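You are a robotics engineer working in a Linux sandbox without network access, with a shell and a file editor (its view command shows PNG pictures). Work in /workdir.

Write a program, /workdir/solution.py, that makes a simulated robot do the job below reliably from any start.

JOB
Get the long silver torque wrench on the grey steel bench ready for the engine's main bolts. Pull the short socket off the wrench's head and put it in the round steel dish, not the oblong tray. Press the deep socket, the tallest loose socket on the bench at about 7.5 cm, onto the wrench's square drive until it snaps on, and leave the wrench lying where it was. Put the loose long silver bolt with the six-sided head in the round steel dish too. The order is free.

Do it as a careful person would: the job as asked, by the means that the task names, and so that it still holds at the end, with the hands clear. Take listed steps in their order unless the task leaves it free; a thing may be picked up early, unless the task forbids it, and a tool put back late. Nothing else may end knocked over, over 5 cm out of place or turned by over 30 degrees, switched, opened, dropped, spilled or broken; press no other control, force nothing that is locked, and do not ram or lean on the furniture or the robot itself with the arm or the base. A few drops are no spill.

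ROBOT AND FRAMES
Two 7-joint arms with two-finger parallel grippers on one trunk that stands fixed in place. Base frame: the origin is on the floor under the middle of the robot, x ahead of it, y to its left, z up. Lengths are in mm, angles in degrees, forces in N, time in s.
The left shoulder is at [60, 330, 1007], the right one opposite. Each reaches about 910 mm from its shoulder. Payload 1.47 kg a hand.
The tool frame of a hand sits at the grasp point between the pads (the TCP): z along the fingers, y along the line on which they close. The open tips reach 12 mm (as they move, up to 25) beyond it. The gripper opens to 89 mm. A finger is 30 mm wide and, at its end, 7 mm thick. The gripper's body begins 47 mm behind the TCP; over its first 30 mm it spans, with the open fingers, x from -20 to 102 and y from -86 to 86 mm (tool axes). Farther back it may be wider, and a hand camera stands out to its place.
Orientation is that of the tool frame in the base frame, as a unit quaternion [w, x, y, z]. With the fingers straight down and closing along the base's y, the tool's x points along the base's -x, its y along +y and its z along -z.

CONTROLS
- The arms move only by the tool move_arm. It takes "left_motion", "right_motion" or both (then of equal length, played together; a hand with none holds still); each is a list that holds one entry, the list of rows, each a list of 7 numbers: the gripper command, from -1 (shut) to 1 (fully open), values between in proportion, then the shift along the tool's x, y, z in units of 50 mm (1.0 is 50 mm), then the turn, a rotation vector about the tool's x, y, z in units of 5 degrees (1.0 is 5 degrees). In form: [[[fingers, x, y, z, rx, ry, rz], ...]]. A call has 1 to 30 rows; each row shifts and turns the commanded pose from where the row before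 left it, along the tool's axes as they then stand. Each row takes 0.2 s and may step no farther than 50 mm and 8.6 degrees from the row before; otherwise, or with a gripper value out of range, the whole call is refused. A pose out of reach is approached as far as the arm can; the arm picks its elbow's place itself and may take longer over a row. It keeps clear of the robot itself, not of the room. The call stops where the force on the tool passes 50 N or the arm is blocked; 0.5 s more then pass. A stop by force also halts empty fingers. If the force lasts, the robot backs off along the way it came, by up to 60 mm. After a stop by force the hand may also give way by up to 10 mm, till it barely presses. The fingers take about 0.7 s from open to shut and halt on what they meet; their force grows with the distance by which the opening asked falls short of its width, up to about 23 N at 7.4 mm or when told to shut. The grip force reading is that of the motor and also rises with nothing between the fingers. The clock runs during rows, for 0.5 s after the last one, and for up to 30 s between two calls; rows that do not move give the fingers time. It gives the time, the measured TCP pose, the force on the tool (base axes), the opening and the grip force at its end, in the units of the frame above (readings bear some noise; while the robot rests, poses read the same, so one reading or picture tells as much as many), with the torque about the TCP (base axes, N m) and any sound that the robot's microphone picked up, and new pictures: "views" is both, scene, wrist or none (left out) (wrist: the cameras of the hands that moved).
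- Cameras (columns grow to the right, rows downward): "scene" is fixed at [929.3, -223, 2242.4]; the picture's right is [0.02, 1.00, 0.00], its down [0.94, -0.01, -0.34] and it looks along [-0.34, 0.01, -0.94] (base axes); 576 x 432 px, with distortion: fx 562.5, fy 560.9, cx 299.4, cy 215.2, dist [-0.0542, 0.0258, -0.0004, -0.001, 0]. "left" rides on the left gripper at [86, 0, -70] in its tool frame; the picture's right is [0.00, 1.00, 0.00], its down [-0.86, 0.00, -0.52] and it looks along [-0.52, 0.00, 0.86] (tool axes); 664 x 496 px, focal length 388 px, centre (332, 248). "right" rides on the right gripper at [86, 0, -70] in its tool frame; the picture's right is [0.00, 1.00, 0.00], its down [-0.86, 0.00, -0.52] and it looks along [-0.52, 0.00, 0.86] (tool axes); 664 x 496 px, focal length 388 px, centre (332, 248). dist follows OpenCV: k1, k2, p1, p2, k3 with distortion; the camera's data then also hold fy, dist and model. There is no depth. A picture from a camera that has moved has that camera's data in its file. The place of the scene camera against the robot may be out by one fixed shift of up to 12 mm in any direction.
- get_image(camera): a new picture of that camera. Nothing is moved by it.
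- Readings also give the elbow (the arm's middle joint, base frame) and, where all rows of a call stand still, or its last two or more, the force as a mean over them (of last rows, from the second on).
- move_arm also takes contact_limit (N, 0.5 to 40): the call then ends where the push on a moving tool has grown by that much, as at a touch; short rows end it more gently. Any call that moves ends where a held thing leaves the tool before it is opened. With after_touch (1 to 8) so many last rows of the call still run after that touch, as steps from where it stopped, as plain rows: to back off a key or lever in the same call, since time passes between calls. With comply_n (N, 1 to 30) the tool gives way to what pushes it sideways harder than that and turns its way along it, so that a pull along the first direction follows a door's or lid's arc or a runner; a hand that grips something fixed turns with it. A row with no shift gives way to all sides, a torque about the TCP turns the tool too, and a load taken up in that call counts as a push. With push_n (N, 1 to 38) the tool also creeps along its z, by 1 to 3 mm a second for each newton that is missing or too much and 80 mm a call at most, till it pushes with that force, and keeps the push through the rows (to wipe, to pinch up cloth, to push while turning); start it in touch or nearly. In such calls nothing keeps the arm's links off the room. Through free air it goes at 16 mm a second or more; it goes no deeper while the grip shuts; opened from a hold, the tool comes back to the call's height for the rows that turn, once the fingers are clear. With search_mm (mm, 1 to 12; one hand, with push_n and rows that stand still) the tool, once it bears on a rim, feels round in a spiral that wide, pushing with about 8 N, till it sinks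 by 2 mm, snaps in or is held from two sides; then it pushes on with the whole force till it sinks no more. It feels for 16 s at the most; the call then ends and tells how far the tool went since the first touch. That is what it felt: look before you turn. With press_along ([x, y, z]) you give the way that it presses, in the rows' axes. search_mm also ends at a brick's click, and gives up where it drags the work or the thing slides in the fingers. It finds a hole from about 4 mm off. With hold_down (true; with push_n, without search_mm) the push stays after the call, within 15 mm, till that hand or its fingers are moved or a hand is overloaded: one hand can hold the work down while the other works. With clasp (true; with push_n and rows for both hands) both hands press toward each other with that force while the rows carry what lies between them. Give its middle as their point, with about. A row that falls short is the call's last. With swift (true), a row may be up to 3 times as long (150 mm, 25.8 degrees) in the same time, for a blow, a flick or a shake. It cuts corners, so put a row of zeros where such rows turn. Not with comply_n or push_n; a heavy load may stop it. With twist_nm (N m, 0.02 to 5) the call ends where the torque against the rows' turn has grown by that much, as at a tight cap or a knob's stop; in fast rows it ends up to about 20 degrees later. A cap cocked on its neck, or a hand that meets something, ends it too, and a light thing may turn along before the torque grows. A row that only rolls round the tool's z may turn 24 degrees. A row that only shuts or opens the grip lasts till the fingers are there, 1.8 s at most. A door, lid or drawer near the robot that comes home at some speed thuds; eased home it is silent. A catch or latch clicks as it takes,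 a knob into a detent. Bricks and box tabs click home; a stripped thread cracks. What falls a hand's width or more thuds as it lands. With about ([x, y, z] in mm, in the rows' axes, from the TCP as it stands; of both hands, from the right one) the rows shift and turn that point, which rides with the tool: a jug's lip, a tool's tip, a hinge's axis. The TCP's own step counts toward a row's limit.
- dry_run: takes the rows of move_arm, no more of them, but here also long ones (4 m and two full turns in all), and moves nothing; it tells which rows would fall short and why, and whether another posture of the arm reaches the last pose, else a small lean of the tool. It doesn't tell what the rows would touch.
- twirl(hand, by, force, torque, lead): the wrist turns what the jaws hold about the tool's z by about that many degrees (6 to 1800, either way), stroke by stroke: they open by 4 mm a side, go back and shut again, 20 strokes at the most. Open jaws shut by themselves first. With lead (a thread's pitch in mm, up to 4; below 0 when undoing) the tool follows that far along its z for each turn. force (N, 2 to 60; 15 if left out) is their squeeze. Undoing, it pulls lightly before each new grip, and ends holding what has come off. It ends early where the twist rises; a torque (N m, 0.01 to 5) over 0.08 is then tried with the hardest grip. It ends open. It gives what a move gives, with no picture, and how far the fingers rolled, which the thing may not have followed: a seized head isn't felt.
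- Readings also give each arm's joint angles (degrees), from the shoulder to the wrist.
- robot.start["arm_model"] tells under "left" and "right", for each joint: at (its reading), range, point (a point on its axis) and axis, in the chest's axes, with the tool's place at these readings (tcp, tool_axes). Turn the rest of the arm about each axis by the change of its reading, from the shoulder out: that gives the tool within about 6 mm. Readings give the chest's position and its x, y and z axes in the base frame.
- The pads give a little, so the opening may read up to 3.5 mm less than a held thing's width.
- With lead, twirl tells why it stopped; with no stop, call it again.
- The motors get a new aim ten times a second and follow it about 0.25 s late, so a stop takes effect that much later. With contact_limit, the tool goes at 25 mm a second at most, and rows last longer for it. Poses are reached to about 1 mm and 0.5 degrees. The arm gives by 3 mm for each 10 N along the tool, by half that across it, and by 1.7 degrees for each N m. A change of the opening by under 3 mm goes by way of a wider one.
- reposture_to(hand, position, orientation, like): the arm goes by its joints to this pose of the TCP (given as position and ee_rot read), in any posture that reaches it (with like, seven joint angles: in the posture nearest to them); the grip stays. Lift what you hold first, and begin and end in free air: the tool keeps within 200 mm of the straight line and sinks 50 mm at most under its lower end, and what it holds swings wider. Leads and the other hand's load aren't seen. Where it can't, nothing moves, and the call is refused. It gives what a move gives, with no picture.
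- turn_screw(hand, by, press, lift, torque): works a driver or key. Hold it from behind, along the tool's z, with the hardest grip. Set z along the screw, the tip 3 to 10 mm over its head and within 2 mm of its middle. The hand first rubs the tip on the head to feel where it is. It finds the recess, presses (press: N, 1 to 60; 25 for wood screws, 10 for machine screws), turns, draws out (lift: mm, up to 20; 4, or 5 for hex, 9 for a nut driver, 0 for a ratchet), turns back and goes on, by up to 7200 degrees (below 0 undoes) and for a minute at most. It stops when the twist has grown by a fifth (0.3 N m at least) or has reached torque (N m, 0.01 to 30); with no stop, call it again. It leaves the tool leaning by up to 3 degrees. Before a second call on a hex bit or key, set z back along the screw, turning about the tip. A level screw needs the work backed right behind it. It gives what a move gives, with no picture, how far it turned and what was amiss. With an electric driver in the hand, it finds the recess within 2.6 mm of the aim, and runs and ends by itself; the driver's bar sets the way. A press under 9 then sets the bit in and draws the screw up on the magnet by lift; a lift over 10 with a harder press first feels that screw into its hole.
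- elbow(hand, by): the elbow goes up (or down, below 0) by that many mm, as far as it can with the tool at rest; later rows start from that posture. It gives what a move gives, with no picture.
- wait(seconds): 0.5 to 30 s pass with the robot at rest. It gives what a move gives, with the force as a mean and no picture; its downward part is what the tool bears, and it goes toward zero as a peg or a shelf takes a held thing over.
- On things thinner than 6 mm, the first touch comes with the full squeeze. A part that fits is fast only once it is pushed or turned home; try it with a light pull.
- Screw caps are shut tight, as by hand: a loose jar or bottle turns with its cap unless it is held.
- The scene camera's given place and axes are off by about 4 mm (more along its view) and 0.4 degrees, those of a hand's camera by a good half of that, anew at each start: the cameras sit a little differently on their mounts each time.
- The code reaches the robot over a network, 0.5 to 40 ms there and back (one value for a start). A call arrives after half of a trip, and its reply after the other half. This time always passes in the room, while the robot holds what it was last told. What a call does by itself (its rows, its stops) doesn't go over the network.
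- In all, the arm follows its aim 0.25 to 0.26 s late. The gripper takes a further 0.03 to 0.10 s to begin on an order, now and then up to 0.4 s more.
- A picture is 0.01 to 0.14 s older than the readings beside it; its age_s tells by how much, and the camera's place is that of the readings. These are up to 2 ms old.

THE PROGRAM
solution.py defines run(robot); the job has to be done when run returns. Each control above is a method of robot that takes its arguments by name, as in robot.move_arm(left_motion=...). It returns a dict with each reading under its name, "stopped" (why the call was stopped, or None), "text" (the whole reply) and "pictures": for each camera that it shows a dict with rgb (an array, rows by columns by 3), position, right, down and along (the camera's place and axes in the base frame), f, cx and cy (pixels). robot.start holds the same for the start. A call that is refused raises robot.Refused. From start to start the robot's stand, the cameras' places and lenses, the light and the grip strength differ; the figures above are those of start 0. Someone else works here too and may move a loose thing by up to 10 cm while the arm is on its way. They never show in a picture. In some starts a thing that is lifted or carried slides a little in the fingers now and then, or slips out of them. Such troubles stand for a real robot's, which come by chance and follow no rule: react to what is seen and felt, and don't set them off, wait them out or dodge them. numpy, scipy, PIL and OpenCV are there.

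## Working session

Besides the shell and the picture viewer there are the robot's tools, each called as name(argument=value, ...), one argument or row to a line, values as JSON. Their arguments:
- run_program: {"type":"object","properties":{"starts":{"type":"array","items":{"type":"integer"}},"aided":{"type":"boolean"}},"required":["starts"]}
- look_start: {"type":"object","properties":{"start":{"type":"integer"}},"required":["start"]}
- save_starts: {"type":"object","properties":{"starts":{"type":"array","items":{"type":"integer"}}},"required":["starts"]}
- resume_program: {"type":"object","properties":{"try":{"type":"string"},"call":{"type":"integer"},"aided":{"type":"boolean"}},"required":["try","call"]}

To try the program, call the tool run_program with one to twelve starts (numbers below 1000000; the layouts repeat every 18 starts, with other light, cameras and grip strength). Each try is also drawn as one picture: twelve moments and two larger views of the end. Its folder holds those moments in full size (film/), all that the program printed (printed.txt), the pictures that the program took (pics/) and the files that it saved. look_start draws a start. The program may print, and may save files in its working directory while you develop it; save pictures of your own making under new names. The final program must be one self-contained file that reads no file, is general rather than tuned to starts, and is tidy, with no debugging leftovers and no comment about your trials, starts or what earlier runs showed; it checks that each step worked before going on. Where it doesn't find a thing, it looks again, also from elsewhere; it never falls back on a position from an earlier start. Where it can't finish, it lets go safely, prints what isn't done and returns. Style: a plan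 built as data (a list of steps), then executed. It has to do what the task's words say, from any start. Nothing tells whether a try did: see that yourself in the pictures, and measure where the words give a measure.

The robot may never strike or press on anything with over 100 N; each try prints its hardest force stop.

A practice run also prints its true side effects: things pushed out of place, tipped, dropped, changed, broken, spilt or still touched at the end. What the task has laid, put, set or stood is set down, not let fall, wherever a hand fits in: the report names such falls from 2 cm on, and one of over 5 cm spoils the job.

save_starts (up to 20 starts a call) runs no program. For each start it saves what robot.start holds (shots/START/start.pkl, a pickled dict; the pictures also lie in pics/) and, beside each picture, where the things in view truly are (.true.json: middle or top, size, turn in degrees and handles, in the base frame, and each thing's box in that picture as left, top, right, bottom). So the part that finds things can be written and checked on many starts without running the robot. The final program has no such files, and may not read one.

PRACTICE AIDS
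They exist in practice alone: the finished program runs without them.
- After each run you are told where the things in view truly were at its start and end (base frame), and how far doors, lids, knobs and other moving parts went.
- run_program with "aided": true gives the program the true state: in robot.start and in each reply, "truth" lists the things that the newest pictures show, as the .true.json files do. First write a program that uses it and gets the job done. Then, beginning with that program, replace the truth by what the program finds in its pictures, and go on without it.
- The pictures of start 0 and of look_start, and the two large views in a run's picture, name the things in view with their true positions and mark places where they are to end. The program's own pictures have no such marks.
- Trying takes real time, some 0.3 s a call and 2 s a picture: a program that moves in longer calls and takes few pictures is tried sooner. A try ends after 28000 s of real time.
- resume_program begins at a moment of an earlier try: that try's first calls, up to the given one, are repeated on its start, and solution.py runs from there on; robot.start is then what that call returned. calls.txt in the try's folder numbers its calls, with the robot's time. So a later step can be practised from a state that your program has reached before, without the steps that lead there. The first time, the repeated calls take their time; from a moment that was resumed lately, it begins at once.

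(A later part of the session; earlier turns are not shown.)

```bash
cd /workdir; cut -c1-230 runs/011_start0/log.txt | sed -n '1,135p'
```

```text
      TRUTH torque wrench [660 -353 818 -90 0]
      TRUTH spare main bolt [569 262 808 0 86]
      TRUTH steel parts dish [559 -415 821 -90 0]
      TRUTH socket [660 -200 845 -90 0]
      TRUTH deep socket [570 -280 837 -90 0]
> survey
  #1 t3 repo l n0  [460.2 420.0 1097.0] F[0.0 -0.9 -0.3] w88.8 g0 [-17 -36 1 140 12 47 -22] 
  #2 t7 repo r n0  [460.0 -419.8 1097.3] F[-0.6 0.1 0.1] w88.8 g0 [-16 -36 0 139 11 47 -22] 
  #3 t8 move r n4  [524.5 -439.0 1116.9] F[0.4 -0.6 0.3] w88.8 g0 [-16 -22 -0 126 11 46 -22] 
  #4 image right
  #5 t12 move r n6  [543.4 -287.9 1117.8] F[-0.1 0.7 -0.1] w88.8 g0 [-13 -22 16 126 6 45 1] 
  #6 image right
  #7 t14 move r n6  [519.1 -143.6 1118.8] F[-0.2 0.4 0.1] w88.8 g0 [-13 -22 34 122 1 48 22] 
  #8 image right
  #9 t15 repo r n0  [459.8 -419.9 1097.3] F[-0.1 0.1 -0.1] w88.8 g0 [-17 -36 0 140 12 47 -22] 
  #10 t17 move l n4  [521.7 439.5 1117.0] F[0.5 0.0 0.2] w88.8 g0 [-17 -23 0 126 12 47 -22] 
  #11 image left
  #12 t20 move l n6  [541.6 289.5 1116.0] F[0.5 -0.5 0.3] w88.8 g0 [-14 -23 17 126 7 45 0] 
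  #13 image left
  #14 t22 move l n6  [526.9 142.8 1118.0] F[-0.1 -0.3 0.2] w88.8 g0 [-13 -20 34 121 -0 47 22] 
  #15 image left
   = spot wrench wrench0 [660.1 -200.0 802.2 269.5] 0.64
   = spot deep socket deep socket0 [569.6 -279.6 802.2 0.0] 0.59
   = spot bolt bolt0 [568.5 260.4 802.2 270.6] 0.74
   = bench 802.1875 dish0 [559.0 -413.2 802.2 0.0] 0.62 ? [-1.4 0.7 -2.7 0.1] 0.84 ? [0.7 -0.1 4.0 -0.1] 0.88
> inspect_drive
> locate wrench
  #16 t42 repo l n0  [460.6 419.3 1097.1] F[0.2 -0.1 -0.2] w88.8 g0 [-17 -36 1 139 12 47 -22] 
  #17 t45 move r n10  [623.5 -206.6 969.6] F[0.2 0.4 0.1] w88.8 g0 [-9 4 22 126 -3 20 2] 
  #18 image right
   = spot wrench wrench0 [660.3 -199.3 802.2 269.3] 0.74
   = on drive short socket short socket0 [660.1 -199.9 829.6 269.3] 0.82
> pull_off
  #19 t50 move r n16  [658.9 -330.5 930.2] F[0.1 0.1 0.0] w0.1 g14 [-4 26 5 88 -3 66 92] 
  #20 t51 move r n4  [658.6 -329.6 867.8] F[0.2 0.1 0.1] w0.1 g15 [-6 30 7 93 -4 57 93] 
  #21 t52 move r n5 {'contact_limit': 4.0} [659.6 -329.1 849.9] F[0.2 -1.1 0.4] w0.1 g17 [-5 32 7 94 -4 55 94] ["stopped in row 5 (right hand): the force on the tool changed by as much as was asked; the commanded pose now lies on 
  #22 t54 move r n6 {'push_n': 30.0, 'hold_down': True} [661.9 -329.1 849.7] F[-9.1 -0.6 22.1] w0.1 g17 [-5 32 7 94 -4 54 94] 
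      TRUTH torque wrench [662 -353 818 -90 0]
      TRUTH socket [663 -200 844 -90 0]
  #23 t58 repo l n0  [604.5 -149.6 987.8] F[0.1 0.2 -0.9] w88.8 g0 [-10 50 69 92 -80 36 46] 
  #24 t59 move l n5  [657.4 -197.5 918.3] F[0.2 -0.3 0.2] w48.8 g0 [5 64 60 73 -83 35 42] 
  #25 image left
  #26 t60 move l n3  [658.9 -196.1 900.6] F[0.3 0.0 -0.4] w48.8 g0 [5 66 60 72 -86 34 43] 
  #27 t61 move l n3  [659.6 -196.4 902.3] F[-0.2 -0.0 0.2] w48.8 g0 [5 66 60 72 -85 34 42] 
      TRUTH socket [664 -200 844 -90 0]
  #28 t64 move l n9 {'contact_limit': 4.0} [658.0 -198.3 857.1] F[0.4 -0.1 -0.9] w48.8 g0 [7 68 56 71 -89 31 46] 
  #29 t65 move l n1  [660.1 -196.4 858.2] F[0.8 1.4 0.9] w25.7 g24 [6 68 56 71 -89 31 46] 
      TRUTH torque wrench [663 -353 818 -90 0]
  #30 t67 move l n7  [660.2 -196.4 858.2] F[6.0 -3.3 -10.6] w25.7 g23 [7 68 56 71 -88 31 46] 
      TRUTH socket [664 -200 845 -90 0]
  #31 t69 move l n7  [660.2 -196.1 858.4] F[7.7 -6.0 -20.2] w25.7 g23 [7 68 56 71 -87 32 44] 
  #32 t71 move l n7  [659.2 -197.9 888.2] F[0.0 0.1 -1.0] w25.7 g23 [6 66 58 72 -86 33 43] ['heard: pop']
      TRUTH torque wrench [663 -352 818 -90 0]
      TRUTH socket [663 -202 874 -91 1]
   = free_spot [590.     -90.     802.1875]
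> carry short socket
  #33 t72 move l n3  [659.2 -197.9 888.1] F[-0.3 -0.1 -0.9] w25.7 g23 [6 66 58 72 -86 33 43] 
  #34 t74 move l n9  [589.9 -90.1 887.1] F[-0.3 0.4 -0.8] w25.7 g23 [-16 49 60 105 -97 23 61] 
      TRUTH socket [594 -94 873 -91 1]
> set_down short socket
  #35 t78 move l n14 {'contact_limit': 3} [590.8 -89.4 834.1] F[0.2 0.3 -0.5] w25.7 g23 [-13 54 55 103 -108 22 70] ["stopped in row 14 (left hand): the force on the tool changed by as much as was asked; the commanded pose now lies
      TRUTH socket [595 -93 820 -91 1]
  #36 t79 move l n1  [590.3 -90.2 833.6] F[0.1 -0.0 -0.2] w41.9 g0 [-13 54 55 103 -108 22 70] 
      TRUTH socket [595 -93 820 -90 0]
  #37 t80 move l n6  [590.1 -90.2 893.2] F[-0.1 1.1 -0.3] w41.9 g0 [-16 47 60 105 -94 22 60] 
  #38 t82 move l n4  [591.1 -90.5 973.6] F[-0.2 -0.1 0.3] w41.9 g0 [-22 42 69 105 -79 28 48] 
  #39 t85 repo l n0  [461.0 419.9 1096.7] F[-0.5 0.0 0.2] w41.9 g0 [-17 -36 0 139 12 47 -22] 
  #40 t87 move r n10  [661.6 -328.8 898.5] F[0.3 0.7 0.1] w0.1 g14 [-5 29 6 90 -3 62 93] 
> inspect_drive
> locate wrench
  #41 t89 move r n4  [661.2 -328.6 942.5] F[0.0 -0.1 0.3] w0.1 g14 [-5 27 6 86 -3 68 92] 
  #42 t92 move r n16  [623.5 -206.6 967.1] F[-0.2 0.2 0.0] w88.8 g0 [-7 4 20 126 -3 20 2] 
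  #43 image right
   = spot wrench wrench0 [665.4 -199.8 802.2 268.8] 0.74
   = on drive None None
> press_on
> locate deep socket
  #44 t95 move r n5  [532.0 -284.7 967.2] F[-0.2 -0.6 -0.0] w88.8 g0 [-8 -16 14 146 11 18 -8] 
  #45 image right
   = spot deep socket deep socket0 [570.2 -279.7 802.2 0.0] 0.74
> pick_up deep socket
  #46 t98 move r n6  [570.8 -279.2 916.3] F[0.2 0.0 0.0] w46.9 g0 [-10 12 17 112 -4 57 3] 
  #47 t99 move r n3  [569.7 -280.4 917.5] F[0.1 0.1 -0.3] w46.9 g0 [-10 12 17 112 -4 58 3] 
  #48 image right
   = still_there deep socket deep socket0 [572.6 -279.9 802.2 0.0] 0.60
  #49 t102 move r n12 {'contact_limit': 4.0} [569.9 -279.5 863.1] F[-0.4 0.0 -0.4] w46.9 g0 [-10 16 16 115 -6 50 4] 
  #50 t103 move r n1  [569.9 -279.6 863.3] F[-0.4 0.1 -0.2] w25.1 g23 [-10 16 16 115 -6 50 4] 
      TRUTH deep socket [570 -280 838 -90 0]
> carry deep socket
  #51 t105 move r n6  [569.9 -279.0 916.4] F[-0.4 -0.1 -0.8] w25.1 g23 [-10 12 17 112 -4 58 3] 
      TRUTH deep socket [570 -279 891 -90 0]
  #52 t107 move r n9  [665.6 -201.9 917.3] F[0.2 -0.1 -1.3] w25.1 g23 [-2 33 18 82 -11 67 20] 
      TRUTH deep socket [666 -202 892 -97 1]
  #53 t108 move r n3  [665.6 -199.1 917.9] F[-0.1 -0.1 -1.0] w25.1 g23 [-2 33 19 82 -11 67 20] 
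      TRUTH deep socket [666 -199 892 -97 1]
  #54 image right
   = still_there wrench wrench0 [666.2 -199.3 802.2 269.5] 0.59
  #55 t109 move r n3  [665.9 -198.7 908.6] F[0.1 -0.1 -1.0] w25.1 g23 [-1 33 18 82 -11 66 20] 
      TRUTH deep socket [666 -199 883 -97 1]
  #56 t110 move r n3  [665.9 -199.9 908.4] F[0.1 0.2 -1.4] w25.1 g23 [-2 33 18 83 -11 66 20] 
      TRUTH deep socket [666 -200 883 -97 1]
  #57 t112 move r n6 {'contact_limit': 4.0} [666.3 -200.4 900.2] F[-0.3 0.0 -0.5] w25.1 g23 [-2 34 18 83 -11 65 20] ["stopped in row 4 (right hand): the force on the tool changed by as much as was asked; the commanded pose now lie
      TRUTH deep socket [667 -201 874 -97 1]
  #58 t121 move r n6 {'push_n': 25.0, 'search_mm': 5} [661.1 -200.9 887.2] F[-0.7 -1.1 6.9] w25.1 g23 [-2 33 18 86 -11 62 19] ['the right tool went since the first touch: [-4.9, -0.3, -13.0]', 'heard: snap', 'stopped in row 6 (rig
      TRUTH torque wrench [661 -354 818 -90 0]
      TRUTH deep socket [661 -201 862 -99 0]
! press_on: the right hand stopped in row 6 (right hand): it sank and bears again, or is held from two sides; the commanded pose is now the measured one
> recover
  #59 t122 move r n12 {'contact_limit': 3} [661.1 -200.9 887.2] F[0.4 -0.1 0.0] w25.1 g22 [-1 33 18 86 -11 62 19] ["stopped in row 2 (right hand): the force on the tool changed by as much as was asked; the commanded pose now lies 
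  #60 t123 move r n1  [661.1 -200.8 887.2] F[0.0 0.0 -0.2] w40.9 g0 [-1 33 18 86 -11 62 19] 
  #61 t125 move r n6  [660.9 -201.7 946.3] F[-1.3 -0.9 -0.6] w40.9 g0 [-1 30 18 80 -10 71 18] 
  #62 t126 move r n3  [661.6 -200.8 972.4] F[-0.3 0.1 0.5] w40.9 g0 [-1 30 18 77 -9 75 18] 
  #63 t128 repo r n0  [459.8 -420.2 1097.2] F[0.0 0.5 -0.3] w40.9 g0 [-17 -36 0 139 12 47 -22] 
> press_on
> locate deep socket
  #64 t130 move r n10  [630.1 -206.3 966.8] F[0.3 0.2 -0.0] w89.0 g0 [-9 5 22 125 -5 20 4] 
  #65 image right
   = spot deep socket deep socket1 [643.4 -380.3 802.2 270.4] 0.52
  #66 t133 move r n7  [607.0 -379.9 967.5] F[0.0 -0.4 0.4] w89.0 g0 [-18 -2 12 132 2 18 -2] 
  #67 image right
   = spot deep socket deep socket1 [637.0 -419.0 802.2 90.0] 0.50
  #68 t135 move r n3  [599.1 -412.4 969.1] F[-0.3 -0.3 0.2] w89.0 g0 [-19 -2 11 132 0 19 0] 
  #69 image right
   = spot deep socket deep socket1 [637.5 -417.5 802.2 271.1] 0.51
> pick_up deep socket
  #70 t139 move r n13  [637.4 -416.8 887.1] F[-0.2 0.1 -0.1] w46.9 g0 [-15 26 8 95 -5 59 84] 
  #71 image right
   = still_there deep socket deep socket1 [637.3 -416.6 802.2 269.8] 0.37
  #72 t141 move r n12 {'contact_limit': 4.0} [637.7 -417.9 848.6] F[0.8 0.9 1.9] w47.3 g0 [-15 29 8 98 -5 53 84] ["stopped in row 10 (right hand): the force on the tool changed by as much as was asked; the commanded pose now lies 
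! pick_up: the fingers met something over the deep socket
! press_on: the fingers met something over the deep socket
> recover
  #73 t143 move r n6  [638.3 -417.5 972.2] F[-0.2 0.0 0.5] w46.8 g0 [-15 23 8 86 -3 71 82] 
  #74 t146 repo r n0  [460.0 -419.9 1096.6] F[-0.7 0.2 0.3] w46.8 g0 [-17 -36 0 140 12 47 -22] 
> press_on
```

```bash
cd /workdir; grep -n "stow" runs/011_start0/log.txt | head; awk '/> locate short/{f=1} f' runs/011_start0/log.txt | cut -c1-200 | sed -n '1,110p'; tail -1 runs/011_start0/log.txt
```

```text
233:> stow short socket
269:> stow bolt
297:> stow bolt
317:! stow: the right hand does not get to [ 541. -415.  883.]
347:> stow bolt
354:! stow: the bolt is no longer under the hand
363:> stow bolt
370:! stow: the bolt is no longer under the hand
379:> stow bolt
386:! stow: the bolt is no longer under the hand
> locate short socket
  #130 t226 move r n11  [553.6 -104.2 968.4] F[0.5 0.6 -0.1] w88.8 g0 [-4 -3 29 133 4 19 -3] 
  #131 image right
   = spot short socket short socket0 [595.8 -92.7 802.2 0.0] 0.73
   = still_there dish None
> stow short socket
> pick_up short socket
  #132 t228 move r n6  [595.4 -93.6 885.3] F[0.2 -0.2 -0.3] w47.1 g0 [3 29 26 95 -14 60 9] 
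  #133 t229 move r n3  [596.7 -93.5 887.1] F[-0.2 0.1 0.0] w47.1 g0 [3 29 26 95 -14 60 8] 
  #134 t230 move r n3  [596.7 -92.8 888.2] F[-0.2 -0.3 -0.0] w47.1 g0 [3 29 26 94 -14 60 9] 
  #135 t231 move r n3  [595.4 -92.6 886.9] F[-0.1 -0.2 0.0] w47.1 g0 [3 29 26 94 -14 60 9] 
  #136 image right
   = still_there short socket short socket0 [597.7 -92.1 802.2 0.0] 0.61
  #137 t234 move r n12 {'contact_limit': 4.0} [597.3 -92.8 832.6] F[-0.1 0.0 -0.3] w47.1 g0 [4 33 24 97 -16 53 10] 
  #138 t236 move r n1  [597.1 -92.6 832.3] F[-0.3 0.2 0.1] w24.7 g23 [4 33 24 97 -16 53 10] 
> carry short socket
  #139 t237 move r n6  [595.9 -91.6 886.1] F[-0.1 -0.1 -0.8] w24.7 g23 [2 29 27 94 -15 60 10] 
      TRUTH socket [594 -92 874 -90 0]
  #140 t242 move r n19  [593.4 -420.5 883.9] F[0.3 -0.3 -0.9] w24.7 g23 [-21 19 13 108 -5 54 3] 
      TRUTH socket [592 -420 872 -124 1]
  #141 t243 move r n3  [592.1 -418.3 886.8] F[-0.1 -0.2 -0.5] w24.7 g23 [-21 18 13 108 -5 54 3] 
      TRUTH socket [590 -418 875 -124 1]
  #142 image right
   = still_there dish dish0 [561.2 -414.9 802.2 0.0] 0.72
> set_down short socket
  #143 t245 move r n13 {'contact_limit': 3} [592.2 -417.6 846.4] F[-0.1 -0.4 0.6] w24.7 g23 [-21 22 12 110 -6 49 4] ["stopped in row 10 (right hand): the force on the tool changed by as much as was as
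      TRUTH socket [590 -417 834 -124 0]
  #144 t246 move r n1  [592.2 -417.6 846.4] F[0.0 -0.2 0.2] w40.3 g0 [-21 22 12 110 -6 49 4] 
  #145 t248 move r n6  [593.6 -417.3 906.7] F[-0.1 -0.3 -0.2] w40.3 g0 [-21 17 12 106 -4 57 3] 
> locate short socket
  #146 t249 move r n3  [592.3 -417.7 941.2] F[-0.1 -0.1 0.5] w40.3 g0 [-21 15 12 103 -3 62 2] 
  #147 t251 move r n6  [555.1 -411.9 967.3] F[-0.1 -0.0 0.1] w88.8 g0 [-21 -10 12 141 4 18 -3] 
  #148 image right
   = spot short socket short socket0 [590.7 -416.1 802.2 0.0] 0.74
   = still_there dish dish0 [559.0 -415.1 802.2 0.0] 0.67
> locate bolt
  #149 t253 repo r n0  [460.0 -420.5 1097.3] F[0.6 0.3 0.8] w88.8 g0 [-16 -36 -0 139 11 47 -22] 
  #150 t256 move l n8  [530.6 267.1 968.1] F[0.1 0.1 -0.1] w88.8 g0 [-10 -16 18 146 13 19 -9] 
  #151 image left
   = spot bolt bolt0 [568.6 259.7 802.2 270.6] 0.83
   = still_there dish None
> stow bolt
> pick_up bolt
  #152 t259 move l n13  [568.8 251.9 886.6] F[-0.2 0.0 -0.1] w32.8 g0 [-2 14 11 114 -3 52 -79] 
  #153 t260 move l n3  [568.5 253.9 887.6] F[-0.2 0.0 0.4] w32.8 g0 [-2 14 11 114 -4 53 -79] 
  #154 image left
   = still_there bolt bolt0 [568.6 261.0 802.2 271.1] 0.42
  #155 t264 move l n12 {'contact_limit': 4.0} [568.1 254.4 828.7] F[0.6 -0.8 -0.7] w32.8 g0 [-1 19 10 117 -5 44 -78] 
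  #156 t265 move l n1  [568.1 254.5 828.7] F[0.0 -0.2 0.1] w10.0 g23 [-1 19 10 117 -5 44 -77] 
      TRUTH spare main bolt [568 262 808 -1 86]
   = free_spot [590.     -90.     802.1875]
> carry bolt
  #157 t267 move l n6  [567.6 254.3 882.0] F[-0.2 0.1 -0.6] w10.0 g23 [-2 14 11 115 -4 52 -78] 
      TRUTH spare main bolt [568 261 861 -1 86]
  #158 t271 move l n20  [590.4 -89.8 882.6] F[0.3 -0.1 -1.1] w10.0 g23 [30 48 16 61 -13 72 -46] 
      TRUTH spare main bolt [590 -83 862 -1 86]
> set_down bolt
  #159 t274 move l n14 {'contact_limit': 3} [592.1 -89.8 828.1] F[-0.8 0.2 -0.2] w10.0 g24 [29 52 15 65 -14 66 -45] ["stopped in row 14 (left hand): the force on the tool changed by as much as was ask
      TRUTH spare main bolt [592 -83 808 -1 86]
  #160 t276 move l n1  [591.2 -89.9 828.2] F[0.0 0.2 0.1] w26.1 g0 [29 51 15 65 -14 65 -45] 
      TRUTH spare main bolt [591 -83 808 -1 86]
  #161 t277 move l n6  [591.6 -89.0 889.2] F[-0.1 -0.2 1.0] w26.1 g0 [30 48 16 60 -13 73 -46] 
> locate bolt
  #162 t279 move l n5  [591.3 -86.4 972.4] F[-0.3 0.0 0.4] w26.1 g0 [31 49 16 46 -12 87 -47] 
  #163 t282 repo l n0  [459.6 420.2 1096.5] F[0.1 0.0 0.3] w26.1 g0 [-17 -36 0 140 12 47 -22] 
  #164 t284 move r n11  [558.7 -103.8 967.7] F[0.5 0.3 -0.2] w88.8 g0 [-3 -2 27 132 2 18 -2] 
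  #165 image right
   = spot bolt bolt0 [591.4 -84.3 802.2 270.2] 0.84
   = still_there dish None
> stow bolt
> pick_up bolt
  #166 t288 move r n12  [589.7 -91.5 886.7] F[-0.1 0.1 -0.0] w33.0 g0 [2 28 27 96 -14 60 -57] 
  #167 t289 move r n3  [590.5 -90.7 887.5] F[-0.2 0.1 0.2] w33.0 g0 [2 28 27 96 -14 59 -57] 
  #168 t290 move r n3  [591.5 -89.3 886.5] F[-0.3 0.3 -0.1] w33.0 g0 [2 28 27 96 -14 59 -57] 
  #169 t291 move r n3  [591.5 -90.6 887.6] F[0.2 0.3 0.2] w33.0 g0 [2 28 27 96 -15 60 -56] 
  #170 image right
   = still_there bolt bolt0 [591.8 -85.5 802.2 269.8] 0.56
  #171 t294 move r n12 {'contact_limit': 4.0} [591.1 -90.7 828.8] F[-0.1 -0.1 0.3] w33.0 g0 [2 33 27 99 -18 52 -54] 
  #172 t295 move r n1  [591.1 -90.9 828.6] F[0.3 -0.2 -0.0] w9.9 g23 [2 33 27 99 -18 52 -54] 
> carry bolt
  #173 t297 move r n6  [592.1 -91.0 883.4] F[-0.3 0.1 -0.6] w9.9 g23 [1 29 28 96 -16 59 -56] 
      TRUTH spare main bolt [592 -83 862 -1 86]
  #174 t302 move r n25  [552.3 -331.6 882.7] F[0.1 -0.1 -0.6] w9.9 g24 [-65 92 109 113 -84 108 -175] ['right hand out of reach, approached as far as the arm can: row 18 (row 18: joint 7 at its end (1 
      TRUTH spare main bolt [546 -338 862 132 87]
  #175 t304 move r n8  [552.2 -333.1 882.3] F[0.6 -0.6 -1.1] w9.9 g23 [-63 99 114 113 -90 116 -176] ['right hand out of reach, approached as far as the arm can: row 1 (row 1: joint 7 at its end (1 is 
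      TRUTH spare main bolt [546 -339 861 133 87]
  #176 t304 move r n8  [552.2 -333.0 882.3] F[-0.1 0.9 -0.8] w9.9 g23 [-63 99 114 113 -90 116 -176] ['right hand out of reach, approached as far as the arm can: row 1 (row 1: joint 7 at its end (1 is 
  #177 t305 move r n8  [552.2 -333.1 882.3] F[-0.5 0.4 -1.1] w9.9 g23 [-63 99 114 113 -90 116 -176] ['right hand out of reach, approached as far as the arm can: row 1 (row 1: joint 7 at its end (1 is 
! carry: the right hand does not get to [ 541. -415.  883.]
! stow: the right hand does not get to [ 541. -415.  883.]
> recover
  #178 t306 move r n12 {'contact_limit': 3} [551.8 -332.3 868.6] F[-0.1 -1.4 -0.8] w9.9 g22 [-64 99 112 114 -90 113 -175] ["stopped in row 5 (right hand): the force on the tool changed by as much as w
      TRUTH spare main bolt [546 -338 848 132 87]
  #179 t307 move r n1  [551.8 -332.2 868.6] F[0.0 -0.1 0.1] w25.7 g0 [-64 99 112 114 -90 113 -175] 
      TRUTH spare main bolt [473 -289 768 -71 21]
  #180 t309 move r n6  [553.0 -332.1 927.3] F[-0.1 -0.3 0.1] w25.7 g0 [-61 93 117 109 -84 116 -175] ['heard: thud, thud, thud']
      TRUTH spare main bolt [94 -622 8 -52 87]
  #181 t310 move r n4  [552.1 -332.7 972.7] F[-0.1 0.0 0.3] w25.7 g0 [-58 89 121 104 -81 120 -175] 
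  #182 t314 repo r n0  [459.6 -420.3 1097.6] F[0.0 -1.1 0.7] w25.7 g0 [-17 -36 0 139 12 47 -22] 
> locate bolt
  #183 t316 move r n7  [514.7 -333.6 965.3] F[0.5 0.2 -0.3] w88.9 g0 [-14 -20 15 150 13 19 -10] 
  #184 image right
   = spot bolt None
  #185 t318 move r n6  [496.1 -331.0 1098.9] F[-0.4 0.1 0.2] w88.9 g0 [-14 -32 12 136 10 44 -8] 
  #186 image right
   = spot bolt bolt0 [670.1 -590.8 802.2 91.7] 0.56
  #187 t322 move r n10  [635.2 -577.6 969.5] F[0.7 -0.1 -0.1] w88.9 g0 [-26 12 3 115 -1 22 0] 
  #188 image right
   = spot bolt None
  #189 t326 move r n14  [456.3 -174.9 1096.1] F[-0.0 0.3 0.1] w88.9 g0 [-2 -36 19 138 18 46 -14] 
cpu 48.531416588
```

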